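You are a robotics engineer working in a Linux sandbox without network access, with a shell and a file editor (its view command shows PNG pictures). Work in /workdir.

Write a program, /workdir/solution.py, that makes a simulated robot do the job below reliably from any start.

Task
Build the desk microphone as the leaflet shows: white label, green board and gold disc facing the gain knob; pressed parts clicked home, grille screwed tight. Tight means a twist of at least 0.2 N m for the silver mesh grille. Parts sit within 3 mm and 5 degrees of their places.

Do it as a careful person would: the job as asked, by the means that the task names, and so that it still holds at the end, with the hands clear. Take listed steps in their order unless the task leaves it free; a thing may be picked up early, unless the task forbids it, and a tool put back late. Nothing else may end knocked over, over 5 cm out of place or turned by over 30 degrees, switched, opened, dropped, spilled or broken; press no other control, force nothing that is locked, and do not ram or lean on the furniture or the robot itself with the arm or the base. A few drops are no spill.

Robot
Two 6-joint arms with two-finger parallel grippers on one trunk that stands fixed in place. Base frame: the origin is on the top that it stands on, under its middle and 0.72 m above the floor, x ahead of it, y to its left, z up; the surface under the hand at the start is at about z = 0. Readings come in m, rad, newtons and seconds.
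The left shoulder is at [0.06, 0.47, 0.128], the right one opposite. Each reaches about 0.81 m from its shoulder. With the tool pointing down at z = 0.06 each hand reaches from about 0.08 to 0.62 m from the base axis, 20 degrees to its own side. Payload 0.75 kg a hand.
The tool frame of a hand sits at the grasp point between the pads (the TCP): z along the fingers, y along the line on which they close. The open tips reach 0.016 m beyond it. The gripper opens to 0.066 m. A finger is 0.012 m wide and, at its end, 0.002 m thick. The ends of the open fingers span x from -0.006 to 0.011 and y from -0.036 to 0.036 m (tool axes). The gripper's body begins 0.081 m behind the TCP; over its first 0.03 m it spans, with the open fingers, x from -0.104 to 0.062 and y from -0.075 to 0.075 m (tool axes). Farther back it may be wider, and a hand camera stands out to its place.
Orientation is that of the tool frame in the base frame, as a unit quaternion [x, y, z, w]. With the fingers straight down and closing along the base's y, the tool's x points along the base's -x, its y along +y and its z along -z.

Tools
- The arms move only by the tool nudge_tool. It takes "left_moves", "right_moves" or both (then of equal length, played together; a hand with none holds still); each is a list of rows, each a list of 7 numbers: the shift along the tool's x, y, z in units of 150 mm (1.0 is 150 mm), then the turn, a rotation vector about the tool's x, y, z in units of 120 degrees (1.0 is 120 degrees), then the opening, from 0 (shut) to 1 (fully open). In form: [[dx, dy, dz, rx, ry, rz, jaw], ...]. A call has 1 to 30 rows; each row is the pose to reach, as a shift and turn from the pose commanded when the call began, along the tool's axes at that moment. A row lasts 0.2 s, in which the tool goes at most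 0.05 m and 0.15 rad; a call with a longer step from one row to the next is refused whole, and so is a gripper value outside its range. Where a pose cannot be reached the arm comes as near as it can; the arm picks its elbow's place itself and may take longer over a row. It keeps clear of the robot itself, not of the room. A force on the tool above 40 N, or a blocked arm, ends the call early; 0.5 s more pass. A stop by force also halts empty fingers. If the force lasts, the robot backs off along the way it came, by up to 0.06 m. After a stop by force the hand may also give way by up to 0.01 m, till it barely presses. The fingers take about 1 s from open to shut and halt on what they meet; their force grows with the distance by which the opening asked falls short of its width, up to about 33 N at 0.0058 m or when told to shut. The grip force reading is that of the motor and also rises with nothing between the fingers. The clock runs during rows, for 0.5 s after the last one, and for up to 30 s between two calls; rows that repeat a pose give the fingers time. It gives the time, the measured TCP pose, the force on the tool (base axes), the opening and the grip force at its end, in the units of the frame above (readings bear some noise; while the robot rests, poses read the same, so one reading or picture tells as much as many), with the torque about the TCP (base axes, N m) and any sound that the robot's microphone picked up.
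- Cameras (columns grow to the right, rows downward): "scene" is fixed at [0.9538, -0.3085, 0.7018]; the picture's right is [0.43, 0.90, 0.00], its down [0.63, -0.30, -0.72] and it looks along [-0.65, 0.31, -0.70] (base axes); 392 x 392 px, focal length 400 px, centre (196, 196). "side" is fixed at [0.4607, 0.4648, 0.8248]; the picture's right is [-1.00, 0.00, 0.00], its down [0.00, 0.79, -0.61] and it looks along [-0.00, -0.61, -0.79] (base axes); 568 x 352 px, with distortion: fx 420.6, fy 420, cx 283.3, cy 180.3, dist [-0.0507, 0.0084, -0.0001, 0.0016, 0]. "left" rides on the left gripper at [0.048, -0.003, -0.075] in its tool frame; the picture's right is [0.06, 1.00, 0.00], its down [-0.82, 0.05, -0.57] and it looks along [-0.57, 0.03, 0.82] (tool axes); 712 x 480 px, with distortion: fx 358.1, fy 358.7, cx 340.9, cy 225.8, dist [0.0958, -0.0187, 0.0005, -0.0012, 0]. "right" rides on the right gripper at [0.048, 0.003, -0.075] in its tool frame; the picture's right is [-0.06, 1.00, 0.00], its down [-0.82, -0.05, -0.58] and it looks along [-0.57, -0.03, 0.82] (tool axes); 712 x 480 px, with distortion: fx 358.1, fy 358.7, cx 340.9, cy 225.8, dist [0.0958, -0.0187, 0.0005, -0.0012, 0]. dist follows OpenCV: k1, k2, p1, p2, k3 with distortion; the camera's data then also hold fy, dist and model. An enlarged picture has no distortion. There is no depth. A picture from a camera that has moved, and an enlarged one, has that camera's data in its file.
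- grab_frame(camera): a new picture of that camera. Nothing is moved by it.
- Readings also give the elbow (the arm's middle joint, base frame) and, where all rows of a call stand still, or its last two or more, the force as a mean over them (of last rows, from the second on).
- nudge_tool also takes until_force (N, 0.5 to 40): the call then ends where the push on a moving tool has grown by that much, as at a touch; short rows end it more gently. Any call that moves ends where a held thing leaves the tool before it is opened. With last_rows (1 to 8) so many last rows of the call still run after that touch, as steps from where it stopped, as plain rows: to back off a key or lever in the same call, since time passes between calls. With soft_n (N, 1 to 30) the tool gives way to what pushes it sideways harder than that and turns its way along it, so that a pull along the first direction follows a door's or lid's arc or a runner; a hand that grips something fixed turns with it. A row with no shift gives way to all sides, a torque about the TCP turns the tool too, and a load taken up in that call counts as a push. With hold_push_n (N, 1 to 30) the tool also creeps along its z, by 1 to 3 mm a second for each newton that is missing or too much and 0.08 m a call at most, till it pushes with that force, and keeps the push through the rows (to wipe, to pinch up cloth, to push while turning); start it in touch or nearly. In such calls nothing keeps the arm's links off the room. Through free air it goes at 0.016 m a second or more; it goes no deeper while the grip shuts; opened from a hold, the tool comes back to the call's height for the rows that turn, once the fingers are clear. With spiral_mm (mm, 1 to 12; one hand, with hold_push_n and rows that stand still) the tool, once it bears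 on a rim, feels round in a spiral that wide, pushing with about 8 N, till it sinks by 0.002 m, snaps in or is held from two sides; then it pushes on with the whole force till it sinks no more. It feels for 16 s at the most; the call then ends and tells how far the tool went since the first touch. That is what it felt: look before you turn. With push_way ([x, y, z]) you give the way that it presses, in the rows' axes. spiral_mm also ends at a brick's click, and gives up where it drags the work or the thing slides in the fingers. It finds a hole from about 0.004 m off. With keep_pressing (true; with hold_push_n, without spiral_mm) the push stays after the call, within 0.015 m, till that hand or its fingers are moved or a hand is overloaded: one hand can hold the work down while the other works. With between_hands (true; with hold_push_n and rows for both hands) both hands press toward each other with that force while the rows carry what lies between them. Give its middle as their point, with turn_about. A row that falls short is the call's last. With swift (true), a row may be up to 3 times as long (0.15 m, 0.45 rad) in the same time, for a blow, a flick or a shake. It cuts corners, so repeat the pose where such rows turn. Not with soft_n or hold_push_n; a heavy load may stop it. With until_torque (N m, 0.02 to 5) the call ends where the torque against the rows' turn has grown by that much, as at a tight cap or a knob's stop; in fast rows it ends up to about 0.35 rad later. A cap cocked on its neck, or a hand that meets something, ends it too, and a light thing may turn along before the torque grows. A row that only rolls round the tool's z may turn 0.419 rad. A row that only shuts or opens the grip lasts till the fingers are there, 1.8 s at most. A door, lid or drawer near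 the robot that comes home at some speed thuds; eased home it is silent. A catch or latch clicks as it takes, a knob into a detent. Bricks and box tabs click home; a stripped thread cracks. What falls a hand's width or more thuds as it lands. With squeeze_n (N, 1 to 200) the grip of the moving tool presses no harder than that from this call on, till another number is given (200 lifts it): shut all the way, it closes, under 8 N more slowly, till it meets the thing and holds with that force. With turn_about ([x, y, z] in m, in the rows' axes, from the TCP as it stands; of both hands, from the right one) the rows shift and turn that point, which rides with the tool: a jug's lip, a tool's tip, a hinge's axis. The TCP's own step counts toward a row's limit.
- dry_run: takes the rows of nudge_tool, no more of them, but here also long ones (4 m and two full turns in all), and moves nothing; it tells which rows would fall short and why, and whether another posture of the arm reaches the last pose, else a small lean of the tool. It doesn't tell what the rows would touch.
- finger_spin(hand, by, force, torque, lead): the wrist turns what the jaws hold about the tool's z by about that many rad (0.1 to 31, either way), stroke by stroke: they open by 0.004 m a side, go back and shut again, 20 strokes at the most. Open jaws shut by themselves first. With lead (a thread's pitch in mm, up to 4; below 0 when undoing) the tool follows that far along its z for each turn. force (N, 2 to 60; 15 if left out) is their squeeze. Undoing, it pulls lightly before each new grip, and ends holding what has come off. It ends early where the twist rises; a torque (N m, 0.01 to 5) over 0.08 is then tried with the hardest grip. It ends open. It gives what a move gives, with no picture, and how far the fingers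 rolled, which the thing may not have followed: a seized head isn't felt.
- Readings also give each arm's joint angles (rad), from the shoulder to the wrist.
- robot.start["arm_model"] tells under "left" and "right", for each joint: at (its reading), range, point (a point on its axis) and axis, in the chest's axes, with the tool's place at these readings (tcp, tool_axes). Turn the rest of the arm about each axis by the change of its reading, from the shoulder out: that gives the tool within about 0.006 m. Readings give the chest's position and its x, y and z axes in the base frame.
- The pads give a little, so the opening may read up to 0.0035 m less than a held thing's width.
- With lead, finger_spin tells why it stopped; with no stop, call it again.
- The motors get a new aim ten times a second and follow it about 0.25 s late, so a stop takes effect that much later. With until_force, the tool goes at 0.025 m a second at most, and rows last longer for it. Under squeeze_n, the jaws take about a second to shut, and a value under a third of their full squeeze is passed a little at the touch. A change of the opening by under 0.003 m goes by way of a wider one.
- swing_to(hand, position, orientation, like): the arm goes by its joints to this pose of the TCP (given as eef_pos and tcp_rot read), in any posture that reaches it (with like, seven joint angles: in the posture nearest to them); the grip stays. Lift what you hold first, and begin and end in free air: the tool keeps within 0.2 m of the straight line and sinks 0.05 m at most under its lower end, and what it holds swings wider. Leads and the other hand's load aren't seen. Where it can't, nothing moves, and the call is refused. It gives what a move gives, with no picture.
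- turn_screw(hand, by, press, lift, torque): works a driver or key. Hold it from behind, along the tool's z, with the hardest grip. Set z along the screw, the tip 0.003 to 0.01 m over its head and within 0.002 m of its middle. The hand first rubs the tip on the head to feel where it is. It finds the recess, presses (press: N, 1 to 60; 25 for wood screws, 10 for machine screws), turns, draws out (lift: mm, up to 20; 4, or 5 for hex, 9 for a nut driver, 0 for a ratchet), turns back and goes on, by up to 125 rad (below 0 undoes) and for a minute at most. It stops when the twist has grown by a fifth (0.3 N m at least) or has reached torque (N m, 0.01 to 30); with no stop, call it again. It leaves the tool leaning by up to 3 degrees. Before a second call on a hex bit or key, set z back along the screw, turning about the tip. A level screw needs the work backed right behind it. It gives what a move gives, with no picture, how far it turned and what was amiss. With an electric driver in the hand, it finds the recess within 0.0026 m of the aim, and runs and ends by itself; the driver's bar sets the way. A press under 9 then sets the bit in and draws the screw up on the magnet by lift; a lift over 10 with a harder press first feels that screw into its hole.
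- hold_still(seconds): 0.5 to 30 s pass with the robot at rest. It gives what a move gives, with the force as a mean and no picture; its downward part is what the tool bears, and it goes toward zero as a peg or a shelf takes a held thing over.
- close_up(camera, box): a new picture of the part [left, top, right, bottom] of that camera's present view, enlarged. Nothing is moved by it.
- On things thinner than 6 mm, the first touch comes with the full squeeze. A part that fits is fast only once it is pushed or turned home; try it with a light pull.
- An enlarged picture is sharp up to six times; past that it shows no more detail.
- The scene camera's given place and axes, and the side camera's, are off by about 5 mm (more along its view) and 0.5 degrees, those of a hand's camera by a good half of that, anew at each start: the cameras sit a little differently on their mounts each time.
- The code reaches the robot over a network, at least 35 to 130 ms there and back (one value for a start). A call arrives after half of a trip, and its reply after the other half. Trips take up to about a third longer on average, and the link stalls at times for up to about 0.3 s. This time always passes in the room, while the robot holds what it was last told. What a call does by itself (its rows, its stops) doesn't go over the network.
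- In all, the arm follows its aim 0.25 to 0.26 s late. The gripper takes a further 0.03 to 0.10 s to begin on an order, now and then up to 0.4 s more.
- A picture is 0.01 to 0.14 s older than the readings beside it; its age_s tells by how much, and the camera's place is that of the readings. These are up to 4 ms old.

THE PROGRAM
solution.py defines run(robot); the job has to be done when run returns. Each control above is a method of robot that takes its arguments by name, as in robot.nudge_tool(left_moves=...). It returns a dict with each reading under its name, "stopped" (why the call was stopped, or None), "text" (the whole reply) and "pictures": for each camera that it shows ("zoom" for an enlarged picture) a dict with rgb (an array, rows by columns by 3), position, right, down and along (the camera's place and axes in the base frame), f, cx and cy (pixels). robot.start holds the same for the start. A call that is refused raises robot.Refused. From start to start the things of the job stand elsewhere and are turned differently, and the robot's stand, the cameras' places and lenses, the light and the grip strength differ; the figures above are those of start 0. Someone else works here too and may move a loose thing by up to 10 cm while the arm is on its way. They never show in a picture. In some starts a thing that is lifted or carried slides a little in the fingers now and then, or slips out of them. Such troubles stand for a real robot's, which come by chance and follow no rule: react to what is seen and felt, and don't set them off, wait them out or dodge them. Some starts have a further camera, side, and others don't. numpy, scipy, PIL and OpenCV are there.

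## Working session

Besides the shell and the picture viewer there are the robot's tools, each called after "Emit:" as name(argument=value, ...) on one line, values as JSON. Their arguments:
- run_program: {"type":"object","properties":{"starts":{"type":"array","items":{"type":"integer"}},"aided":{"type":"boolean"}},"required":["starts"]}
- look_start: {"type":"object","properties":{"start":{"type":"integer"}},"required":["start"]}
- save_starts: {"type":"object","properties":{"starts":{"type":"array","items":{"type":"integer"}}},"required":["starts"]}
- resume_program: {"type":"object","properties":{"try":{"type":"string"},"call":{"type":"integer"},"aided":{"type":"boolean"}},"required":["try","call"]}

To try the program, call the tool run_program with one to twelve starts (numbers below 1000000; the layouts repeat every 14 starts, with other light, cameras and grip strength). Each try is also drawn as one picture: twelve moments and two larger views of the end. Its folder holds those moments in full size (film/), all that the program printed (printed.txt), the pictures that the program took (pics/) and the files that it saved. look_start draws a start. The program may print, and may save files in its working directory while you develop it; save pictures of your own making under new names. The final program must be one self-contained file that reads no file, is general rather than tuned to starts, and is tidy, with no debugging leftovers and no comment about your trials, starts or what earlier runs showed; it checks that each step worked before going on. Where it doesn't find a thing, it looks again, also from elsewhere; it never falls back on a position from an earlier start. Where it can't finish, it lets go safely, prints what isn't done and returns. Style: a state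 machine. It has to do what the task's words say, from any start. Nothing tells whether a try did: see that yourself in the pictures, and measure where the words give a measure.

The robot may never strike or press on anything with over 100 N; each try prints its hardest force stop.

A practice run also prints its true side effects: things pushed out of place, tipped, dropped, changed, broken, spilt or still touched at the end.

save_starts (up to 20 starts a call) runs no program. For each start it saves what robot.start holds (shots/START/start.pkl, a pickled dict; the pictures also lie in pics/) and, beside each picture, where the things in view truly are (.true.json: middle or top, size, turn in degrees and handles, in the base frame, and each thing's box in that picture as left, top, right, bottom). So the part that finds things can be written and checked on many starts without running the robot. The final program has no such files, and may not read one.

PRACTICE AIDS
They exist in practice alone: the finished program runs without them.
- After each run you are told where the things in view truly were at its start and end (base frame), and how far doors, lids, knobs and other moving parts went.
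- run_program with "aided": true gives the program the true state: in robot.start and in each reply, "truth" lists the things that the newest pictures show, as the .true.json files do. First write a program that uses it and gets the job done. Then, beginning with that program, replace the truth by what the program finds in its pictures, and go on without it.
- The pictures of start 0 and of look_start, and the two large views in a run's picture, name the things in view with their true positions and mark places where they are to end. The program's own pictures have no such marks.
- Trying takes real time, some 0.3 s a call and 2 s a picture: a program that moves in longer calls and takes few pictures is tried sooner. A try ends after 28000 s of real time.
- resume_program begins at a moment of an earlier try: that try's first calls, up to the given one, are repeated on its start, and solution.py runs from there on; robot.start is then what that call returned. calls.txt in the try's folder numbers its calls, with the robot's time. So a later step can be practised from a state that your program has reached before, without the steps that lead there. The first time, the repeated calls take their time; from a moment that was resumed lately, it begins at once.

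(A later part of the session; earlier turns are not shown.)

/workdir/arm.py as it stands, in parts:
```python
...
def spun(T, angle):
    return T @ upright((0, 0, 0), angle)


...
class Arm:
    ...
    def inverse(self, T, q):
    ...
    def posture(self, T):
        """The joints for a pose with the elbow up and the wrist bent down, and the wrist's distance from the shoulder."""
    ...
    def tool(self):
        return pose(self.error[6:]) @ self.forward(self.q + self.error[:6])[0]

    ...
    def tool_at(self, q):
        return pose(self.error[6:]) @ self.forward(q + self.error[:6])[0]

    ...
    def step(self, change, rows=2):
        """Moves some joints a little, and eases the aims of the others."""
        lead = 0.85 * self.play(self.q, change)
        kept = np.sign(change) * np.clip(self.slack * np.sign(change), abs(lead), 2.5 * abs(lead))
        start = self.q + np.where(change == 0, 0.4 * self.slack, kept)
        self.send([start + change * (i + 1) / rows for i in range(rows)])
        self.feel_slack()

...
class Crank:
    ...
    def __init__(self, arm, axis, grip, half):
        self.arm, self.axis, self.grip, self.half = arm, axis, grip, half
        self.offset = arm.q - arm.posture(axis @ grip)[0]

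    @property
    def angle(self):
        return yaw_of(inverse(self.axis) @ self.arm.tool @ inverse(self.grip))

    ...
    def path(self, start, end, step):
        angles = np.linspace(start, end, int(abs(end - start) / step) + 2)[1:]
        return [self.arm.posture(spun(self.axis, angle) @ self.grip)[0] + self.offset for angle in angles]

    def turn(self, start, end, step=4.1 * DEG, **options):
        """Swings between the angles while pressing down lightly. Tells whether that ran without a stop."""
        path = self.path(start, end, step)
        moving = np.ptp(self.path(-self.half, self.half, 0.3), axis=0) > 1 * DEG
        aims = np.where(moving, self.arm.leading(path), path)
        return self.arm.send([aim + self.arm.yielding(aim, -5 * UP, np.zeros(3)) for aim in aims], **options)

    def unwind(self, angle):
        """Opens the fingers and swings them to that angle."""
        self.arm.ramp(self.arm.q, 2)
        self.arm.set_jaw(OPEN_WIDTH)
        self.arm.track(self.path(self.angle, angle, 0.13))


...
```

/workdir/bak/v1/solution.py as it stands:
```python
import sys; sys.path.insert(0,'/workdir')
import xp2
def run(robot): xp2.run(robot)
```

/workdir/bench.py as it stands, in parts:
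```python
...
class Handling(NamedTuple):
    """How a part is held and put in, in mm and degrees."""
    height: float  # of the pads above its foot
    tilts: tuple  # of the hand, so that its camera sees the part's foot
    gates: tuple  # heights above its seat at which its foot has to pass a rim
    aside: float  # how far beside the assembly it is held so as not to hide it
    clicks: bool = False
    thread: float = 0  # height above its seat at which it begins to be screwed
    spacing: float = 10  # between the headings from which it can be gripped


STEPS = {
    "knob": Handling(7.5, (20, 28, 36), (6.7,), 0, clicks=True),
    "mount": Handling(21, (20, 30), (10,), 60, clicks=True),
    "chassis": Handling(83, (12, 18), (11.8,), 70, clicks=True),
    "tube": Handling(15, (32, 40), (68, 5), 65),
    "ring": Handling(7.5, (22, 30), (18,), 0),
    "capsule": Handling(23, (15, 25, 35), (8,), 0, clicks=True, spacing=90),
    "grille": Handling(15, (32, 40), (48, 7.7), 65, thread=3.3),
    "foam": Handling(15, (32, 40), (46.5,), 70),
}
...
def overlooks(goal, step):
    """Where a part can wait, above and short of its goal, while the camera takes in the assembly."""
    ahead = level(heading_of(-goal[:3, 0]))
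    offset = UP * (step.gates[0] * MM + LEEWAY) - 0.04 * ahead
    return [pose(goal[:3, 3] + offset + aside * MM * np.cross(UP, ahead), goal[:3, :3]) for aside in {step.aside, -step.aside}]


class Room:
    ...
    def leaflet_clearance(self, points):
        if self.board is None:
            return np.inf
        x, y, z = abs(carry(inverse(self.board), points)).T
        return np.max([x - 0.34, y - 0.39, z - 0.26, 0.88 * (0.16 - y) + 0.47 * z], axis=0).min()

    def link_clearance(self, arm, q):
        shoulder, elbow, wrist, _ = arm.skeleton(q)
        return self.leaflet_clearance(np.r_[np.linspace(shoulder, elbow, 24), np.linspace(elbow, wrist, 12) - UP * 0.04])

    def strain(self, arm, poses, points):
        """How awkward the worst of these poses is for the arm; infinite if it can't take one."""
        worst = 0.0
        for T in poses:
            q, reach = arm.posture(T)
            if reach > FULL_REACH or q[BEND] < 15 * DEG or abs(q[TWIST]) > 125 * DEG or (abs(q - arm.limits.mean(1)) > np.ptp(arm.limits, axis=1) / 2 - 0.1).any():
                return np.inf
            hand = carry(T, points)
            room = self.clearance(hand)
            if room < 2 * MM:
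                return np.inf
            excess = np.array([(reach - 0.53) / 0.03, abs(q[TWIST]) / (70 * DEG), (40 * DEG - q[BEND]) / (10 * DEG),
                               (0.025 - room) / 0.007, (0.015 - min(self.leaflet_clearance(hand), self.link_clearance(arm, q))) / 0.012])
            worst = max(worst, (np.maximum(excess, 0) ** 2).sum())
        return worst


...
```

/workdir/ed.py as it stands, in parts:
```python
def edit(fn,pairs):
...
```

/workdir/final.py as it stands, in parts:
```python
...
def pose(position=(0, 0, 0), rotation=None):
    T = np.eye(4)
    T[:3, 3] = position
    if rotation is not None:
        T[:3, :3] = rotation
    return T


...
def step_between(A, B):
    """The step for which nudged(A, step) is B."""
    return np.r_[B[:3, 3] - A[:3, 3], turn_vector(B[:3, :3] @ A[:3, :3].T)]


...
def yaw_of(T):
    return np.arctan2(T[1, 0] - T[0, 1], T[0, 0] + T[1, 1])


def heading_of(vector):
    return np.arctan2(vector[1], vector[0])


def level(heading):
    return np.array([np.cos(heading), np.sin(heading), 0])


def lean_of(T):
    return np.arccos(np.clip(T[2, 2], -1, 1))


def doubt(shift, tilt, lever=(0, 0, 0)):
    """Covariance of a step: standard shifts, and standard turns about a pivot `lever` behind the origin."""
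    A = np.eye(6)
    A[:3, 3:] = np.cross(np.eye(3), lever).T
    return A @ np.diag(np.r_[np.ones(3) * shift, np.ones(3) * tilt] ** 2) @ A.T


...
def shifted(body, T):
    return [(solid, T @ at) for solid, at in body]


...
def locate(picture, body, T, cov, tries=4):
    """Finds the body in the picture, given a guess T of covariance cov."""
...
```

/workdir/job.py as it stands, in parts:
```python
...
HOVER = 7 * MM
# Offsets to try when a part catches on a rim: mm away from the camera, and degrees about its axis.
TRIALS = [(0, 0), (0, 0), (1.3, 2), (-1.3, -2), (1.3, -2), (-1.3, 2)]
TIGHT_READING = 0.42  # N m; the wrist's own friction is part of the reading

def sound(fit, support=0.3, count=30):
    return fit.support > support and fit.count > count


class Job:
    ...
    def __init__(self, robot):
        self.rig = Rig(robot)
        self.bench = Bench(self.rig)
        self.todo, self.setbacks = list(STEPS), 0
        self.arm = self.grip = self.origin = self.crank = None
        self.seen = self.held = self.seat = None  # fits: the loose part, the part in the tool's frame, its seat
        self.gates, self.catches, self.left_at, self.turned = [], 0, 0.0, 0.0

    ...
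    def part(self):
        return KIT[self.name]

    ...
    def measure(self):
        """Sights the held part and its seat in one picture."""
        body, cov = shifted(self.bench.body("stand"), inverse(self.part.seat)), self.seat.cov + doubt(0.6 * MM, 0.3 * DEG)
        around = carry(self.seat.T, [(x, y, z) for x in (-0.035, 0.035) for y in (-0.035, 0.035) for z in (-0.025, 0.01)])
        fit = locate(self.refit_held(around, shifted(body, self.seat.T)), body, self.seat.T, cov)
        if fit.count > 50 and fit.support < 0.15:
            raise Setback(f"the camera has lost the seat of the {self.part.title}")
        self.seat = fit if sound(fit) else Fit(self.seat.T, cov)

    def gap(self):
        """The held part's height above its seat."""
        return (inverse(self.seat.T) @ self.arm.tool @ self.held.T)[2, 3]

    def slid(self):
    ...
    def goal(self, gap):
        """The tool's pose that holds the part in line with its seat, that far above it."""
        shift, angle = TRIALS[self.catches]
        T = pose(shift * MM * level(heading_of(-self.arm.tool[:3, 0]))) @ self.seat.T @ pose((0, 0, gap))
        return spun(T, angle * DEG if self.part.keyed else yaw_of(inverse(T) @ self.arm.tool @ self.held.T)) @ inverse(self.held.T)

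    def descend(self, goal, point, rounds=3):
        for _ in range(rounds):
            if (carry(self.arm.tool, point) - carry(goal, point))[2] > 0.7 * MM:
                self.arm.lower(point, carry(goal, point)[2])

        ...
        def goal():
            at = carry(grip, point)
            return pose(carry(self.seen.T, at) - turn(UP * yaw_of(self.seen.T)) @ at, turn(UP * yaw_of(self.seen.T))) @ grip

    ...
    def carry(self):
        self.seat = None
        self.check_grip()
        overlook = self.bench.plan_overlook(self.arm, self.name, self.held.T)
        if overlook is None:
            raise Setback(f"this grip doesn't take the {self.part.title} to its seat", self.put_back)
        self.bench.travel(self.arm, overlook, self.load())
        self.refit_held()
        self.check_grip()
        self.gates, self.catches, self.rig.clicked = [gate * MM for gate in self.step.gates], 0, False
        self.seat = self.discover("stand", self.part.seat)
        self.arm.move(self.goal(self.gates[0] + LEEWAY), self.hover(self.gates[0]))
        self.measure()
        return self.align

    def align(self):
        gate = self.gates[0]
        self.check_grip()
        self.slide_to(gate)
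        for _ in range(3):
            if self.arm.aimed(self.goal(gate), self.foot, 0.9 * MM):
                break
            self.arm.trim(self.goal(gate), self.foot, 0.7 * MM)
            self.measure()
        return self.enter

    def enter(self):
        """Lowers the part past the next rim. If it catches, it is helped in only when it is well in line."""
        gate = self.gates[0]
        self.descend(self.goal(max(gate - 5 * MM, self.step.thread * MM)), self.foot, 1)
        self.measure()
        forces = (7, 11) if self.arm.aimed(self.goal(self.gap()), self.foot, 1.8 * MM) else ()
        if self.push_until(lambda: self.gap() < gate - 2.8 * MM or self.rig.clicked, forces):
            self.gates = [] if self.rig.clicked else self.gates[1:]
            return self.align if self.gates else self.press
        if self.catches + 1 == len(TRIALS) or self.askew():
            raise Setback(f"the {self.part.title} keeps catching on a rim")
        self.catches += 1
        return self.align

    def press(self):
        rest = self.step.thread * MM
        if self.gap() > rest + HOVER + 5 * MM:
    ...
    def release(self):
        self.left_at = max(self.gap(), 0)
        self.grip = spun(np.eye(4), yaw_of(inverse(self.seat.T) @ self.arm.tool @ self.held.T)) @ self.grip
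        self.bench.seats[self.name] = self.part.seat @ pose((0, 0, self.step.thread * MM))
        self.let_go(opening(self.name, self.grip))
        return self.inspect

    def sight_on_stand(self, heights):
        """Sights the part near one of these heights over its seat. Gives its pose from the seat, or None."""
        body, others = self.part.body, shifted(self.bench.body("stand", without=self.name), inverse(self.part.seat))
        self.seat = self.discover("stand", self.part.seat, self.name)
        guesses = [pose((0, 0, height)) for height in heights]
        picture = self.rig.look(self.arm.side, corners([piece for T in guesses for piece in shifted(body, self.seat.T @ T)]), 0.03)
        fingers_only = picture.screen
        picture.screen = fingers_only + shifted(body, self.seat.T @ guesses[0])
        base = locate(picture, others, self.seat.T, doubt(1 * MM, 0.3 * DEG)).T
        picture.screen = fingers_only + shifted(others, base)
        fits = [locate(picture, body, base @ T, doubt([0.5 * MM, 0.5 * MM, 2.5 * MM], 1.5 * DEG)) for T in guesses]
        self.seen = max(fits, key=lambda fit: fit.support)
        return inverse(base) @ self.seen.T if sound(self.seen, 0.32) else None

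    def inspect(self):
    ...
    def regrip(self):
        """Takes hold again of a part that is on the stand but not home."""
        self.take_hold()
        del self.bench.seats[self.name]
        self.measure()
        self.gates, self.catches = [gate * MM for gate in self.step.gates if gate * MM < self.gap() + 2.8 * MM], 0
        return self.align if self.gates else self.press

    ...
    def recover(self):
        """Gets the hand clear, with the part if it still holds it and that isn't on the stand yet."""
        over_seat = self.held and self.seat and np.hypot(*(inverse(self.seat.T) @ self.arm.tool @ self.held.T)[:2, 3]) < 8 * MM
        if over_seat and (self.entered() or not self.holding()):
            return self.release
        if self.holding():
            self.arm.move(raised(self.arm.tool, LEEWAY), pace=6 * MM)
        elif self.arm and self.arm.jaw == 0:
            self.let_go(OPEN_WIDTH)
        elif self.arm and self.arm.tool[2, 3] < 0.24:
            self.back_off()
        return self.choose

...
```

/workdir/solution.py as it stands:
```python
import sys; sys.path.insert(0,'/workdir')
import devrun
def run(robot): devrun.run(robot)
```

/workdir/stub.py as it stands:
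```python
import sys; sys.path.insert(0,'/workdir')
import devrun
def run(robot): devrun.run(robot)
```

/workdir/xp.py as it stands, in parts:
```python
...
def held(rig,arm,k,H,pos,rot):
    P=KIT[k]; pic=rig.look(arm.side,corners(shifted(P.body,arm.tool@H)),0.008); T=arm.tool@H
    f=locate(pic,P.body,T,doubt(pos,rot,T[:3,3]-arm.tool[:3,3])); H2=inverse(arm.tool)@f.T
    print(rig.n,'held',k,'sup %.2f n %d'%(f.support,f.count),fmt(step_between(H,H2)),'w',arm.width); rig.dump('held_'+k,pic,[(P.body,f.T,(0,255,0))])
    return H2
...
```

```bash
cd /workdir && cat ed.py && cat > e1.py <<'EOF'
from ed import edit
edit('job.py',[
("""# Offsets to try when a part catches on a rim: mm away from the camera, and degrees about its axis.
TRIALS = [(0, 0), (0, 0), (1.3, 2), (-1.3, -2), (1.3, -2), (-1.3, 2)]
""","""TRIALS = [0, 0, 1.3 * MM, -1.3 * MM, 1.3 * MM, -1.3 * MM]  # offsets, away from the camera, for a part that catches on a rim
"""),
("self.gates, self.catches, self.left_at, self.turned = [], 0, 0.0, 0.0","self.gates, self.catches, self.bias, self.left_at, self.turned = [], 0, 0.0, 0.0, 0.0"),
('''        """Sights the held part and its seat in one picture."""
        body, cov = shifted(self.bench.body("stand"), inverse(self.part.seat)), self.seat.cov + doubt(0.6 * MM, 0.3 * DEG)
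''','''        """Sights the held part and its seat in one picture. That is too narrow to tell the seat's turn, which is kept."""
        body, kept = shifted(self.bench.body("stand"), inverse(self.part.seat)), np.diag([1, 1, 1, 1, 1, 0])
        cov = kept @ self.seat.cov @ kept + doubt(0.6 * MM, [0.3 * DEG, 0.3 * DEG, 0.02 * DEG])
'''),
('''    def gap(self):
        """The held part's height above its seat."""
        return (inverse(self.seat.T) @ self.arm.tool @ self.held.T)[2, 3]
''','''    def from_seat(self):
        """The held part's pose in the frame of its seat."""
        return inverse(self.seat.T) @ self.arm.tool @ self.held.T

    def gap(self):
        return self.from_seat()[2, 3]

    def past(self, gate):
        """Whether the held part's foot is below the rim at that height, even on its high side."""
        return self.gap() + 0.02 * max(lean_of(self.from_seat()) - 2 * DEG, 0) < gate - 2.8 * MM
'''),
('''        shift, angle = TRIALS[self.catches]
        T = pose(shift * MM * level(heading_of(-self.arm.tool[:3, 0]))) @ self.seat.T @ pose((0, 0, gap))
        return spun(T, angle * DEG if self.part.keyed else yaw_of(inverse(T) @ self.arm.tool @ self.held.T)) @ inverse(self.held.T)
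''','''        T = pose(self.bias * level(heading_of(-self.arm.tool[:3, 0]))) @ self.seat.T @ pose((0, 0, gap))
        return spun(T, 0 if self.part.keyed else yaw_of(self.from_seat())) @ inverse(self.held.T)
'''),
("self.gates, self.catches, self.rig.clicked = [gate * MM for gate in self.step.gates], 0, False","self.gates, self.catches, self.bias, self.rig.clicked = [gate * MM for gate in self.step.gates], 0, 0.0, False"),
('''        gate = self.gates[0]
        self.descend(self.goal(max(gate''','''        gate, before = self.gates[0], self.held.T
        self.descend(self.goal(max(gate'''),
("lambda: self.gap() < gate - 2.8 * MM or self.rig.clicked, forces","lambda: self.past(gate) or self.rig.clicked, forces"),
('''        self.catches += 1
        return self.align
''','''        self.catches += 1
        pivot = step_between(before, self.held.T)[4]  # the side that caught has tipped up
        self.bias = self.bias - np.sign(pivot) * 0.9 * MM if abs(pivot) > 2 * DEG else TRIALS[self.catches]
        return self.align
'''),
("yaw_of(inverse(self.seat.T) @ self.arm.tool @ self.held.T)) @ self.grip","yaw_of(self.from_seat())) @ self.grip"),
('''        fits = [locate(picture, body, base @ T, doubt([0.5 * MM, 0.5 * MM, 2.5 * MM], 1.5 * DEG)) for T in guesses]
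        self.seen = max(fits, key=lambda fit: fit.support)
        return inverse(base) @ self.seen.T if sound(self.seen, 0.32) else None
''','''        fits = [locate(picture, body, base @ guesses[0], doubt([0.5 * MM, 0.5 * MM, 2.5 * MM], 1.5 * DEG))]
        fits += [locate(picture, body, base @ T, doubt([1.5 * MM, 1.5 * MM, 3 * MM], 7 * DEG)) for T in guesses]
        self.seen = max(fits, key=lambda fit: fit.support + 0.06 * (fit is fits[0]))
        return inverse(base) @ self.seen.T if sound(self.seen, 0.35) else None
'''),
('''        self.gates, self.catches = [gate * MM for gate in self.step.gates if gate * MM < self.gap() + 2.8 * MM], 0
''','''        cocked = lean_of(self.from_seat()) > 4 * DEG
        self.gates, self.catches = [gate * MM for gate in self.step.gates if cocked or not self.past(gate * MM)], 0
'''),
("np.hypot(*(inverse(self.seat.T) @ self.arm.tool @ self.held.T)[:2, 3]) < 8 * MM","np.hypot(*self.from_seat()[:2, 3]) < 8 * MM"),
])
edit('arm.py',[
('''        self.offset = arm.q - arm.posture(axis @ grip)[0]
''','''        self.offset, self.trail = arm.q - arm.posture(axis @ grip)[0], []
'''),
('''    def turn(self, start, end, step=4.1 * DEG, **options):
        """Swings between the angles while pressing down lightly. Tells whether that ran without a stop."""
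''','''    def note_drift(self):
        self.trail.append(self.arm.tool[:2, 3] - self.arm.tool_at(self.path(self.angle, self.angle, 1)[0])[:2, 3])

    def turn(self, start, end, step=4.1 * DEG, **options):
        """Swings between the angles while pressing down lightly. Tells whether that ran without a stop."""
        self.note_drift()
'''),
('''        """Opens the fingers and swings them to that angle."""
''','''        """Opens the fingers and swings them to that angle, about the axis that the last strokes have circled."""
        self.note_drift()
        self.axis, self.trail = pose([*np.mean(self.trail, axis=0), 0]) @ self.axis, []
'''),
])
edit('bench.py',[
('"knob": Handling(7.5, (20, 28, 36), (6.7,), 0, clicks=True)','"knob": Handling(7.5, (20, 28, 36), (6.7,), (0, 30), clicks=True)'),
('(10,), 60,','(10,), (60,),'),('(11.8,), 70,','(11.8,), (70,),'),('(68, 5), 65)','(68, 5), (65,))'),
('Handling(7.5, (22, 30), (18,), 0)','Handling(7.5, (22, 26, 30), (18,), (0,))'),('(8,), 0,','(8,), (0,),'),('(48, 7.7), 65,','(48, 7.7), (65,),'),('(46.5,), 70)','(46.5,), (70,))'),
("    aside: float  # how far beside the assembly it is held so as not to hide it","    asides: tuple  # how far beside the assembly it may be held so as not to hide it"),
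("for aside in {step.aside, -step.aside}]","for aside in np.unique(np.outer(step.asides, (-1, 1)))]"),
("(0.025 - room) / 0.007, (0.015 - min(self.leaflet_clearance(hand), self.link_clearance(arm, q))) / 0.012])","(0.022 - room) / 0.007, (0.018 - min(self.leaflet_clearance(hand), self.link_clearance(arm, q))) / 0.007])"),
])
EOF
python3 e1.py && sed -i 's/^table(15.*/table(12,"knob","right",1,(20,28))/' t31.py && python3 t31.py && python3 t30.py
```

```text
def edit(fn,pairs):
    s=open(fn).read()
    for a,b in pairs:
        if isinstance(a,tuple):
            i=s.index(a[0]); j=s.index(a[1],i); s=s[:i]+b+s[j:]
        else:
            assert s.count(a)==1,(a,s.count(a)); s=s.replace(a,b)
    open(fn,'w').write(s)
12 knob put strain/true link/envelope link/post at goal/post worst
20 48.6/-25/-19/  4/  4  inf/ -3/ -8/ -6/ -6  inf/ 14/  4/ -1/ -1  5.3/ 25/ 13/  7/  7  inf/ 31/ 17/  3/  3  5.2/ 30/ 17/  6/  6  inf/ 24/ 13/ -1/ -1  inf/ 12/  4/ -5/ -5 22.8/ -6/ -9/  2/  2 51.5/-27/-26/  4/  4
28 64.9/-30/-25/  4/  4  inf/ -1/ -4/ -6/ -6  inf/ 22/  9/ -4/ -4  6.7/ 37/ 20/  4/  4  inf/ 45/ 22/ -0/ -0  6.5/ 44/ 24/  5/  5  inf/ 35/ 20/ -5/ -5  inf/ 19/  9/ -7/ -7 21.2/ -4/ -8/  3/  3 78.2/-33/-29/  5/  5
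 0 kn r28 c30 | mo r20 c83 | ch r18 c86 | tu r32 c26 | ri l30 c99 | ca r15 c68 | gr r32 c60 | SCREW r0 r0.562 c52 | fo l40 c99
 2 kn r28 c36 | mo r20 c89 | ch r18 c97 | tu r32 c35 | ri l30 c99 | ca r15 c63 | gr r32 c55 | SCREW r0 r0.563 c53 | fo l40 c99
 4 kn r28 c32 | mo r20 c88 | ch r18 c89 | tu r40 c34 | ri l30 c99 | ca r15 c70 | gr r32 c52 | SCREW r0 r0.564 c53 | fo l40 c99
 5 kn r28 c20 | mo r20 c61 | ch r18 c76 | tu r32 c27 | ri l30 c99 | ca r15 c29 | gr r32 c21 | SCREW r0 r0.572 c25 | fo l40 c99
 8 kn r28 c32 | mo r20 c75 | ch r18 c89 | tu r32 c38 | ri l30 c99 | ca r15 c44 | gr r32 c35 | SCREW r0 r0.566 c41 | fo l40 c99
11 kn r28 c37 | mo r20 c86 | ch r18 c98 | tu r40 c43 | ri l30 c99 | ca r15 c58 | gr r32 c49 | SCREW r0 r0.563 c51 | fo l40 c99
12 kn r28 c15 | mo r20 c68 | ch r18 c74 | tu r40 c21 | ri l30 c99 | ca r15 c38 | gr r32 c31 | SCREW r0 r0.574 c25 | fo l40 c99
17 kn r28 c30 | mo r20 c72 | ch r18 c88 | tu r40 c43 | ri l30 c99 | ca r15 c40 | gr r32 c33 | SCREW r0 r0.567 c37 | fo l40 c99
21 kn r28 c32 | mo r20 c88 | ch r18 c95 | tu r40 c38 | ri l30 c99 | ca r15 c58 | gr r32 c49 | SCREW r0 r0.574 c42 | fo l40 c99
15 kn r36 c99 | mo l20 c47 | ch l18 c33 | tu r40 c99 | ri l26 c 7 | ca l15 c54 | gr l32 c26 | SCREW l0 r0.573 c22 | fo l40 c14
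 6 kn r20 c99 | mo r30 c99 | ch r18 c99 | tu r32 c99 | ri r30 c99 | ca l25 c87 | gr l32 c40 | SCREW r0 r0.588 c484 | fo l32 c31
10 kn r20 c99 | mo r30 c99 | ch r18 c99 | tu r32 c99 | ri r30 c99 | ca l15 c80 | gr l32 c64 | SCREW r0 r0.594 c472 | fo l40 c48
13 kn r20 c99 | mo r20 c99 | ch r18 c99 | tu r32 c99 | ri r30 c99 | ca l25 c99 | gr l32 c65 | SCREW r0 r0.569 c438 | fo l32 c48
23 kn r20 c99 | mo l20 c46 | ch r18 c99 | tu r32 c99 | ri r30 c99 | ca l15 c82 | gr l32 c79 | SCREW l0 r0.580 c32 | fo l40 c56
```

```bash
cd /workdir && cat > e1.py <<'EOF'
from ed import edit
edit('bench.py',[("excess = np.array([(reach - 0.53) / 0.03, abs","excess = np.array([(reach - 0.53) / 0.03, (reach - 0.575) / 0.008, abs")])
EOF
python3 e1.py && cat build.py && python3 build.py solution.py && python3 -c "import solution" && wc -l solution.py; cat search.py
```

```text
"""concatenates the modules into one file"""
import re,sys
out=['"""Builds the desk microphone: finds each part by fitting its shape to the pictures, and puts it in under the eye of the hand\'s camera."""']
for m in 'vision parts search arm bench job'.split():
    out.append(re.sub(r'^from \w+ import \*\n+','',open(m+'.py').read()).rstrip()+'\n\n')
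open(sys.argv[1] if len(sys.argv)>1 else 'final.py','w').write('\n'.join(out).rstrip()+'\n')
1804 solution.py
from parts import *


# ---------------------------------------------------------------- finding things

# Mean and spread of brightness, redness and blueness, as logarithms of ratios to the board's wood.
COLOURS = {
    "wood": ((-0.08, 0, 0), (0.22, 0.04, 0.07)), "black": ((-1.1, -0.11, 0.22), (0.33, 0.08, 0.14)),
    "silver": ((-0.1, -0.12, 0.22), (0.35, 0.06, 0.08)), "orange": ((-0.3, 0.35, -0.25), (0.3, 0.12, 0.22)),
    "green": ((-0.9, -0.55, 0), (0.35, 0.2, 0.25)), "blue": ((-0.6, -0.45, 0.68), (0.4, 0.2, 0.17)),
    "gold": ((-0.45, 0.14, -0.48), (0.35, 0.08, 0.22)), "red": ((-0.6, 0.85, 0.18), (0.35, 0.15, 0.14))}
HUES = {name: i for i, name in enumerate([*COLOURS, "mesh"])}
HUES["white"] = HUES["silver"]
BOARD_HALF = np.array([0.3, 0.15])
BOARD = placed([box("wood", (-300, 300), (-150, 150), (-7, 0))], np.eye(4))


def grid(xs, ys):
    return np.stack(np.meshgrid(xs, ys), -1).reshape(-1, 2)


def on_board(board, margin, spacing):
    """Evenly spaced points in the board's plane, up to `margin` beyond its edges."""
    flat = grid(*(np.arange(-half - margin, half + margin + 1e-6, spacing) for half in BOARD_HALF))
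    return carry(board, np.c_[flat, np.zeros(len(flat))])


def find_board(picture):
    """The board is the rectangle of its size that is warmer in colour than what lies around it."""
    cell, xs, ys = 0.01, np.arange(-0.2, 1.0, 0.01), np.arange(-0.7, 0.7, 0.01)
    places = np.c_[grid(xs, ys), np.full(len(xs) * len(ys), BOARD_TOP)]
    pixels = picture.project(places).reshape(len(ys), len(xs), 2)
    rgb = sample(picture.smooth, pixels) + 8
    warmth = np.log(rgb[..., 0] / rgb[..., 2])
    valid = (picture.holds(pixels) & (rgb[..., 1] > 75) & (warmth < 0.9) & (warmth > -0.2)).astype(np.float32)
    offsets, best = grid(*[np.arange(-37, 38) * cell] * 2), (-np.inf, None)
    for yaw in np.arange(0, np.pi, 3 * DEG):
        beyond = (abs(offsets @ turn(UP * yaw)[:2, :2]) - BOARD_HALF).max(1).reshape(75, 75)
        means = []
        for zone, least in ((beyond < 0, 0.6), ((beyond > 0) & (beyond < 0.035), 0.3)):
            total, share = (cv2.filter2D(image, -1, zone / zone.sum(), borderType=cv2.BORDER_CONSTANT) for image in (warmth * valid, valid))
            means.append(total / np.maximum(share, least) if least > 0.5 else (total + 0.01) / (share + 0.02))
        contrast = (means[0] - means[1]).ravel()
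        best = max(best, (contrast.max(), upright(places[contrast.argmax()], yaw)), key=lambda pair: pair[0])
    fit = locate(picture, BOARD, best[1], doubt([8 * MM, 8 * MM, 0.1 * MM], [1e-3, 1e-3, 2 * DEG]))
    return upright([*fit.T[:2, 3], BOARD_TOP], yaw_of(fit.T)) if best[0] > 0.1 and fit.support > 0.2 else None


def wood_colour(picture, board):
    """The board's colour in this picture, or None if too little of it shows."""
    points = on_board(board, -0.03, 0.01)
    pixels = picture.project(points)
    shown = picture.holds(pixels) & (cast(picture.screen, picture.eye, points - picture.eye)[0] > 1)
    if shown.sum() < 100:
        return None
    rgb = sample(picture.smooth, pixels[None, shown])[0] + 8
    warmth = np.log(rgb[:, 0] / rgb[:, 2])
    plain = (warmth > 0.2) & (warmth < 0.9) & (rgb[:, 1] > 75)
    return np.median(rgb[plain], axis=0) if plain.sum() > 60 else None


def hue_maps(picture, wood):
    """For each of HUES, how likely each pixel is to show it."""
    logs = np.log((picture.smooth + 8) / np.float32(wood))
    features = np.stack([logs.mean(2), logs[..., 0] - logs[..., 1], logs[..., 2] - logs[..., 1]], -1)
    odds = np.array([(1 + (((features - np.float32(mean)) / np.float32(spread)) ** 2).sum(2) / 6) ** -4.5 for mean, spread in COLOURS.values()])
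    maps = odds / (odds.sum(0) + 0.002)
    return np.r_[maps, [maps[HUES["silver"]] + maps[HUES["black"]]]]


def silhouette(picture, body, T, size=48, span=1.3):
    """A square of pixels around the body, how far their rays go to meet it, and the number of the solid met (-1 for none)."""
    body = shifted(body, T)
    shown = picture.project(corners(body))
    middle, half = (shown.min(0) + shown.max(0)) / 2, span / 2 * np.ptp(shown, axis=0).max()
    pixels = middle + grid(*[np.linspace(-half, half, size)] * 2)
    depth, solid = cast(body, picture.eye, picture.rays(pixels))
    return pixels, depth, np.where(np.isfinite(depth), solid, -1)


class Pattern:
    """Coloured points on a body's visible side, and points just around it that should differ from their neighbours."""

    def __init__(self, picture, body, T, count=80):
        pixels, depth, solid = silhouette(picture, body, T)
        inside = solid >= 0
        away, nearest = distance_transform_edt(~inside.reshape(48, 48), return_indices=True)
        nearest = (nearest[0] * 48 + nearest[1]).ravel()
        around = (away.ravel() > 1.5) & (away.ravel() < 4.5)
        hues = np.array([HUES[s.colour] for s, _ in body])[solid[nearest]]
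        share = np.bincount(hues[inside], minlength=len(HUES))[hues] + 1.0
        rng = np.random.default_rng(0)
        chosen = np.concatenate([rng.choice(len(pixels), count, p=odds / odds.sum()) for odds in (inside / np.sqrt(share) + 1e-12, around + 1e-12)])
        self.offsets = picture.eye + picture.rays(pixels[chosen]) * np.minimum(depth[nearest][chosen, None], 9) - T[:3, 3]
        self.hues, inside = hues[chosen], inside[chosen]
        self.zones = np.array([inside & (self.hues == hue) for hue in np.unique(self.hues[inside])] + [~inside], np.float32).T

    def match(self, picture, maps, places):
        """How well the picture's colours agree, from 0 to 1, with the body at each of the places."""
        pixels = picture.project(places[:, None] + self.offsets)
        shown = picture.holds(pixels, 0)
        u, v = np.where(shown[..., None], pixels.round(), 0).astype(int).transpose(2, 0, 1)
        likeness = (maps[self.hues, v, u] * shown) @ self.zones / np.maximum(shown @ self.zones, 1)
        inner = np.exp(np.log(likeness[:, :-1] + 0.01) @ self.zones[:, :-1].sum(0) / max(self.zones[:, :-1].sum(), 1))
        return inner * (1 - likeness[:, -1]) * np.clip(shown.mean(1) * 2 - 0.6, 0, 1)


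def likely_places(picture, maps, body, rest, places, count=3):
    """The best matching of the places for a body that rests in the pose `rest`, as (match, pose) pairs."""
    places = places[picture.holds(picture.project(places + UP * 0.02), 0)]
    blocks, scores = np.floor(places[:, :2] / 0.12), np.zeros(len(places))
    for block in np.unique(blocks, axis=0):
        here = (blocks == block).all(1)
        scores[here] = Pattern(picture, body, pose(places[here].mean(0)) @ rest).match(picture, maps, places[here] + rest[:3, 3])
    found = []
    while len(found) < count and len(places) and scores.max() > 0.06:
        best = scores.argmax()
        found.append((scores[best], pose(places[best]) @ rest))
        scores[np.linalg.norm(places - places[best], axis=1) < 0.02] = 0
    return found


def colour_match(picture, maps, body, T):
    return Pattern(picture, body, T, 200).match(picture, maps, T[None, :3, 3])[0]


def blank(picture, maps, body):
    """Wipes from the colour maps what the body covers."""
    mask = np.zeros(maps.shape[1:], np.uint8)
    for piece in body:
        outline = np.clip(picture.project(corners([piece])), -3000, 3000).round().astype(np.int32)
        cv2.fillConvexPoly(mask, cv2.convexHull(outline), 1)
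    maps[:, mask > 0] = 0


def front_evidence(picture, maps, body, T):
    """Whether the body's front mark shows where it should (above 0), or is missing there (below 0)."""
    pixels, depth, _ = silhouette(picture, body[-1:], T, 30, 2.2)
    seen = (cast(shifted(body[:-1], T) + picture.screen, picture.eye, picture.rays(pixels))[0] > depth) & picture.holds(pixels)
    if not seen.any():
        return 0.0
    likeness = sample(maps[HUES[body[-1][0].colour]], pixels[None])[0]
    inner, outer = likeness[seen].mean(), likeness[np.isinf(depth)].mean()
    return min(seen.mean() * 20, 1) * (inner * max(1 - 3 * outer, 0) - 0.15)


def facing(picture, maps, body, T, trust):
    """The turn of the body that the picture bears out best; that of T has a head start of `trust`."""
    cov, options = doubt(0.5 * MM, [0.3 * DEG, 0.3 * DEG, 4 * DEG]), []
    for step in range(24):
        turned = T @ upright((0, 0, 0), step * 15 * DEG)
        fit = refine([picture], body, turned, turned, cov, cov, 1)
        evidence = front_evidence(picture, maps, body, fit.T)
        options.append((fit.support + max(2 * evidence, 0.3 * evidence) + 0.2 * (step % 6 == 0) + trust * (step == 0), step, fit.T))
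    return max(options)[2]
```

Emit:
run_program(starts=[40,43,52,47,48,54])

```text
start 40: the simulator could not run this start; take another

start 43: the simulator could not run this start; take another

start 52: the program ran to its end; ended at 860 s after 632 calls; force stops 0; side effects: none; picture: runs/035_start52/film.png
truly, at the start (base frame, m): microphone desk stand middle [0.295, 0.008, 0.037], turned 44.0 degrees; blue body tube middle [0.183, -0.214, 0.032], turned 44.0 degrees; gold trim ring middle [0.451, 0.048, 0.012], turned 44.0 degrees; red foam windscreen middle [0.519, 0.115, 0.036], turned 44.0 degrees; orange gain knob middle [0.258, -0.14, 0.014], turned 44.0 degrees; black shock mount middle [0.181, -0.076, 0.023], turned 44.0 degrees; microphone chassis middle [0.113, -0.142, 0.056], turned 44.0 degrees; gold microphone capsule middle [0.381, 0.12, 0.027], turned 44.0 degrees; silver mesh grille middle [0.45, 0.186, 0.036], turned 44.0 degrees; leaflet middle [0.165, 0.26, 0.133], turned 36.0 degrees; microphone kit board middle [0.323, -0.021, 0.004], turned 44.0 degrees; folded purple t-shirt middle [0.502, 0.461, 0.031], turned 46.0 degrees; folded purple t-shirt middle [0.503, 0.453, 0.01], turned 44.0 degrees
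truly, at the end (base frame, m): microphone desk stand middle [0.295, 0.01, 0.037], turned 44.0 degrees; blue body tube middle [0.295, 0.011, 0.124], turned -154.0 degrees; gold trim ring middle [0.295, 0.011, 0.154], turned 45.0 degrees; red foam windscreen middle [0.295, 0.01, 0.198], turned 64.0 degrees; orange gain knob middle [0.323, -0.018, 0.032], turned -45.0 degrees; black shock mount middle [0.295, 0.01, 0.073], turned 44.0 degrees; microphone chassis middle [0.295, 0.01, 0.126], turned 43.0 degrees; gold microphone capsule middle [0.295, 0.01, 0.187], turned 44.0 degrees; silver mesh grille middle [0.295, 0.01, 0.188], turned -58.0 degrees; folded purple t-shirt middle [0.502, 0.461, 0.031], turned 46.0 degrees; teal t-shirt middle [0.341, 0.633, 0.028], its own corners (two of the hem, then the upper outer ends) [[0.296, 0.744, 0.002], [0.303, 0.59, 0.001], [0.302, 0.618, 0.017], [0.371, 0.717, 0.001]], the middle of its top edge [0.373, 0.569, 0.006], 21% lying open; folded purple t-shirt middle [0.503, 0.453, 0.01], turned 44.0 degrees; leaflet middle [0.165, 0.26, 0.133], turned 36.0 degrees
Setback: the camera has lost the gain knob
Setback: the gain knob isn't where it was
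Setback: the gain knob keeps catching on a rim
The gain knob is 1.6 mm beside and 1.1 mm above its place, and leans 1.7 degrees.
The gain knob is in place.
The shock mount is 0.3 mm beside and 0.8 mm above its place, and leans 0.2 degrees.
The shock mount is in place.
The chassis is 0.1 mm beside and 0.3 mm above its place, and leans 0.2 degrees.
The chassis is in place.
The body tube is 0.7 mm beside and -0.0 mm above its place, and leans 0.1 degrees.
The body tube is in place.
The trim ring is 0.2 mm beside and 0.4 mm above its place, and leans 0.1 degrees.
The trim ring is in place.
The capsule is 0.6 mm beside and 0.4 mm above its place, and leans 0.7 degrees.
The capsule is in place.
Setback: the mesh grille has slid in the fingers
The mesh grille is 1.2 mm beside and 2.2 mm above its place, and leans 0.4 degrees.
The twist reads 0.49 N m.
The mesh grille is 1.1 mm beside and -1.0 mm above its place, and leans 0.3 degrees.
The mesh grille is in place.
The foam windscreen is 0.6 mm beside and 0.5 mm above its place, and leans 0.6 degrees.
The foam windscreen is in place.
The microphone is built.

start 47: the simulator could not run this start; take another

start 48: the program ran to its end; ended at 742 s after 508 calls; force stops 0; side effects: none; picture: runs/035_start48/film.png
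truly, at the start (base frame, m): microphone desk stand middle [0.293, 0.001, 0.037], turned 44.0 degrees; blue body tube middle [0.18, -0.22, 0.032], turned 44.0 degrees; gold trim ring middle [0.449, 0.041, 0.012], turned 44.0 degrees; red foam windscreen middle [0.518, 0.107, 0.036], turned 44.0 degrees; orange gain knob middle [0.255, -0.147, 0.014], turned 44.0 degrees; black shock mount middle [0.179, -0.082, 0.023], turned 44.0 degrees; microphone chassis middle [0.11, -0.148, 0.056], turned 44.0 degrees; gold microphone capsule middle [0.38, 0.113, 0.027], turned 44.0 degrees; silver mesh grille middle [0.448, 0.179, 0.036], turned 44.0 degrees; leaflet middle [0.165, 0.273, 0.133], turned 38.0 degrees; microphone kit board middle [0.321, -0.028, 0.004], turned 44.0 degrees; folded purple t-shirt middle [0.502, 0.461, 0.031], turned 46.0 degrees; folded purple t-shirt middle [0.503, 0.453, 0.01], turned 44.0 degrees
truly, at the end (base frame, m): microphone desk stand middle [0.294, 0.0, 0.037], turned 43.0 degrees; blue body tube middle [0.294, 0.0, 0.124], turned -176.0 degrees; gold trim ring middle [0.294, 0.0, 0.154], turned 44.0 degrees; red foam windscreen middle [0.294, 0.0, 0.198], turned 66.0 degrees; orange gain knob middle [0.321, -0.03, 0.032], turned -63.0 degrees; black shock mount middle [0.294, 0.0, 0.073], turned 43.0 degrees; microphone chassis middle [0.294, 0.0, 0.126], turned 42.0 degrees; gold microphone capsule middle [0.294, 0.0, 0.187], turned 44.0 degrees; silver mesh grille middle [0.294, 0.0, 0.188], turned -61.0 degrees; folded purple t-shirt middle [0.502, 0.461, 0.031], turned 46.0 degrees; teal t-shirt middle [0.341, 0.633, 0.028], its own corners (two of the hem, then the upper outer ends) [[0.296, 0.744, 0.002], [0.303, 0.589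, 0.001], [0.302, 0.618, 0.017], [0.371, 0.717, 0.001]], the middle of its top edge [0.374, 0.568, 0.006], 21% lying open; folded purple t-shirt middle [0.503, 0.453, 0.01], turned 44.0 degrees; leaflet middle [0.165, 0.273, 0.133], turned 38.0 degrees
Setback: the gain knob keeps catching on a rim
The gain knob is 1.6 mm beside and 1.0 mm above its place, and leans 1.6 degrees.
The gain knob is in place.
The shock mount is 0.3 mm beside and 0.8 mm above its place, and leans 0.2 degrees.
The shock mount is in place.
The chassis is 0.2 mm beside and 0.5 mm above its place, and leans 0.2 degrees.
The chassis is in place.
The body tube is 0.4 mm beside and -0.0 mm above its place, and leans 0.2 degrees.
The body tube is in place.
The trim ring is 0.3 mm beside and 0.3 mm above its place, and leans 0.0 degrees.
The trim ring is in place.
The capsule is 0.4 mm beside and 0.1 mm above its place, and leans 0.2 degrees.
The capsule is in place.
The mesh grille is 1.1 mm beside and 2.1 mm above its place, and leans 0.9 degrees.
The twist reads 0.45 N m.
The mesh grille is 0.7 mm beside and -1.2 mm above its place, and leans 0.3 degrees.
The mesh grille is in place.
The foam windscreen is 0.4 mm beside and 0.1 mm above its place, and leans 0.7 degrees.
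The foam windscreen is in place.
The microphone is built.

start 54: the simulator could not run this start; take another
```

```bash
cd /workdir && cp stub.py solution.py && for d in runs/034_*; do echo "== $d"; awk '/STATE carry \[.knob/,/STATE release \[.knob/' $d/log.txt | grep "REL\|STATE enter\|snap" | sed 's/F \[.*\] w [0-9.]*//; s/^[0-9]* t[0-9]* STATE enter.*/E/; s/  REL//; s/true//; s/tilt.*//; s/ *SAID.*/SNAP/; s/  */ /g' | tr '\n' '|' | cut -c1-900; echo; done
```

```text
== runs/034_start12
 1.0 -2.7 15.5 -0.9 0.3 0.0 c0 z 15 xy [ 1. -3.] | 1.0 -1.8 14.7 -0.8 0.4 0.0 c0 z 14 xy [ 1. -2.] | -0.3 -1.5 14.1 -0.8 0.9 0.0 c0 z 14 xy [ 0. -2.] |E| 0.3 -1.0 6.7 0.2 0.0 -0.0 c0 z 6 xy [ 1. -2.] | -0.1 -0.8 6.2 0.3 -0.1 0.0 c0 z 6 xy [-0. -0.] | -0.7 0.4 1.1 0.4 0.3 -0.0 c0 z 0 xy [-1. 0.] |SNAP| -0.3 -0.1 0.2 0.3 0.2 -0.0 c0 z -1 xy [-0. -0.] |

== runs/034_start15
 1.8 0.1 12.6 -0.2 -0.3 0.0 c0 z 12 xy [2. 0.] |E| 0.5 -1.0 6.5 -0.2 0.3 0.0 c0 z 6 xy [ 1. -0.] | -0.5 -1.1 2.1 -0.8 -0.0 0.0 c0 z 2 xy [ 0. -0.] |SNAP| 0.0 -0.4 -0.7 -0.8 -0.5 0.0 c0 z -1 xy [ 0. -0.] |

== runs/034_start17
 0.8 2.1 13.0 -0.5 0.3 0.0 c0 z 12 xy [1. 3.] | 0.7 -0.5 15.7 -1.2 0.4 0.0 c0 z 14 xy [ 1. -0.] | 1.7 -0.9 17.0 -1.4 -0.4 0.0 c0 z 16 xy [ 2. -1.] | 0.4 -0.8 16.6 -1.4 0.1 0.0 c0 z 16 xy [ 1. -0.] |E| -0.1 -0.0 6.6 -0.1 -0.4 0.0 c0 z 6 xy [1. 0.] | -0.8 0.6 3.0 -0.0 -0.1 0.0 c0 z 2 xy [-0. 1.] | -0.9 0.4 2.9 -0.2 0.0 0.0 c0 z 2 xy [-0. 1.] |SNAP| -0.7 -0.1 0.6 -0.2 0.1 0.0 c0 z -1 xy [1. 0.] |

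== runs/034_start20
 1.8 -1.7 11.8 0.2 -0.4 0.0 c0 z 11 xy [ 2. -1.] | 2.0 0.7 12.1 0.4 -0.6 0.0 c0 z 11 xy [1. 1.] | 1.7 0.9 11.8 0.4 -0.4 0.0 c0 z 11 xy [2. 2.] | 1.8 1.3 13.6 0.5 -0.5 0.0 c0 z 13 xy [2. 2.] |E| 2.0 1.0 7.9 0.4 -0.0 0.0 c0 z 7 xy [2. 2.] | 4.1 -0.7 15.2 -0.1 -1.3 0.0 c1 z 14 xy [ 4. -0.] | 2.1 0.1 16.3 0.0 -0.7 0.0 c1 z 15 xy [2. 0.] |E| 0.8 -0.1 6.5 0.3 0.5 -0.0 c1 z 5 xy [1. 0.] |SNAP| 0.2 -0.6 0.3 -0.0 0.9 0.0 c1 z -1 xy [1. 0.] |

== runs/034_start21
 2.9 -0.2 14.8 -0.9 0.3 0.0 c0 z 14 xy [ 4. -0.] | 0.5 -1.4 13.5 -1.3 -0.1 0.0 c0 z 13 xy [ 1. -1.] |E| 0.3 -0.2 6.5 -0.7 -0.3 0.0 c0 z 6 xy [1. 0.] | -0.7 0.7 3.0 0.0 -0.0 0.0 c0 z 3 xy [-0. 1.] |SNAP| -0.6 0.1 0.1 0.1 0.1 -0.0 c0 z 0 xy [1. 0.] |

== runs/034_start23
 0.4 0.9 12.2 0.6 -0.6 0.0 c0 z 11 xy [0. 2.] | -0.6 0.1 11.4 0.4 -0.3 0.0 c0 z 10 xy [-1. 1.] | 0.6 0.5 11.7 0.4 -0.8 0.0 c0 z 11 xy [0. 2.] |E| 0.2 -0.0 6.3 0.5 -0.2 0.0 c0 z 6 xy [-1. 1.] | -0.4 -0.7 2.4 0.3 -0.1 0.0 c0 z 2 xy [ 0. -1.] |SNAP| -0.2 -0.5 0.4 0.2 0.1 -0.0 c0 z 0 xy [ 1. -0.] |

== runs/034_start24
 1.6 2.1 14.2 -0.1 -1.2 0.0 c0 z 13 xy [1. 3.] | 1.8 1.5 14.5 0.2 -1.3 0.0 c0 z 13 xy [2. 2.] | 1.2 1.2 14.4 0.3 -1.1 0.0 c0 z 13 xy [1. 2.] | 1.2 1.4 14.5 0.2 -0.9 0.0 c0 z 13 xy [1. 3.] |E| 1.3 1.4 8.2 0.5 -0.7 0.0 c0 z 7 xy [1. 3.] | 4.2 1.0 15.6 0.2 -1.3 0.0 c1 z 14 xy [4. 1.] | 3.0 2.2 16.6 0.5 -0.8 0.0 c1 z 15 xy [3. 3.] | 1.0 1.5 14.3 0.0 -0.7 0.0 c1 z 13 xy [1. 3.] | 1.6 0.5 14.1 -0.4 -0.9 0.0 c1 z 12 xy [1. 1.] |E| 1.3 0.4 7.7 -0.4 -0.5 0.0 c1 z 6 xy [1. 1.] | -0.4 -0.9 4.5 -0.3 0.3 0.0 c1 z 3 xy [-0. -0.] |SNAP| 0.1 -0.8 0.5 -0.1 0.5 0.0 c1 z -1 xy [-0. -0.] |

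== runs/034_start5
 -0.2 -0.6 12.6 -0.2 -0.0 0.0 c0 z 11 xy [-1. -1.] |E| 0.1 0.5 3.4 0.4 -0.0 0.0 c0 z 2 xy [1. 0.] | 0.0 0.5 1.8 0.4 -0.0 0.0 c0 z 1 xy [1. 0.] |SNAP| 0.2 -0.0 0.6 0.0 -0.1 0.0 c0 z -1 xy [-0. -0.] |
```

```bash
cd /workdir && printf "import sys; sys.path.insert(0,'/workdir')\nimport devrun\ndef run(robot): devrun.run(robot,until=110)\n" > solution.py
```

```text
(no output)
```

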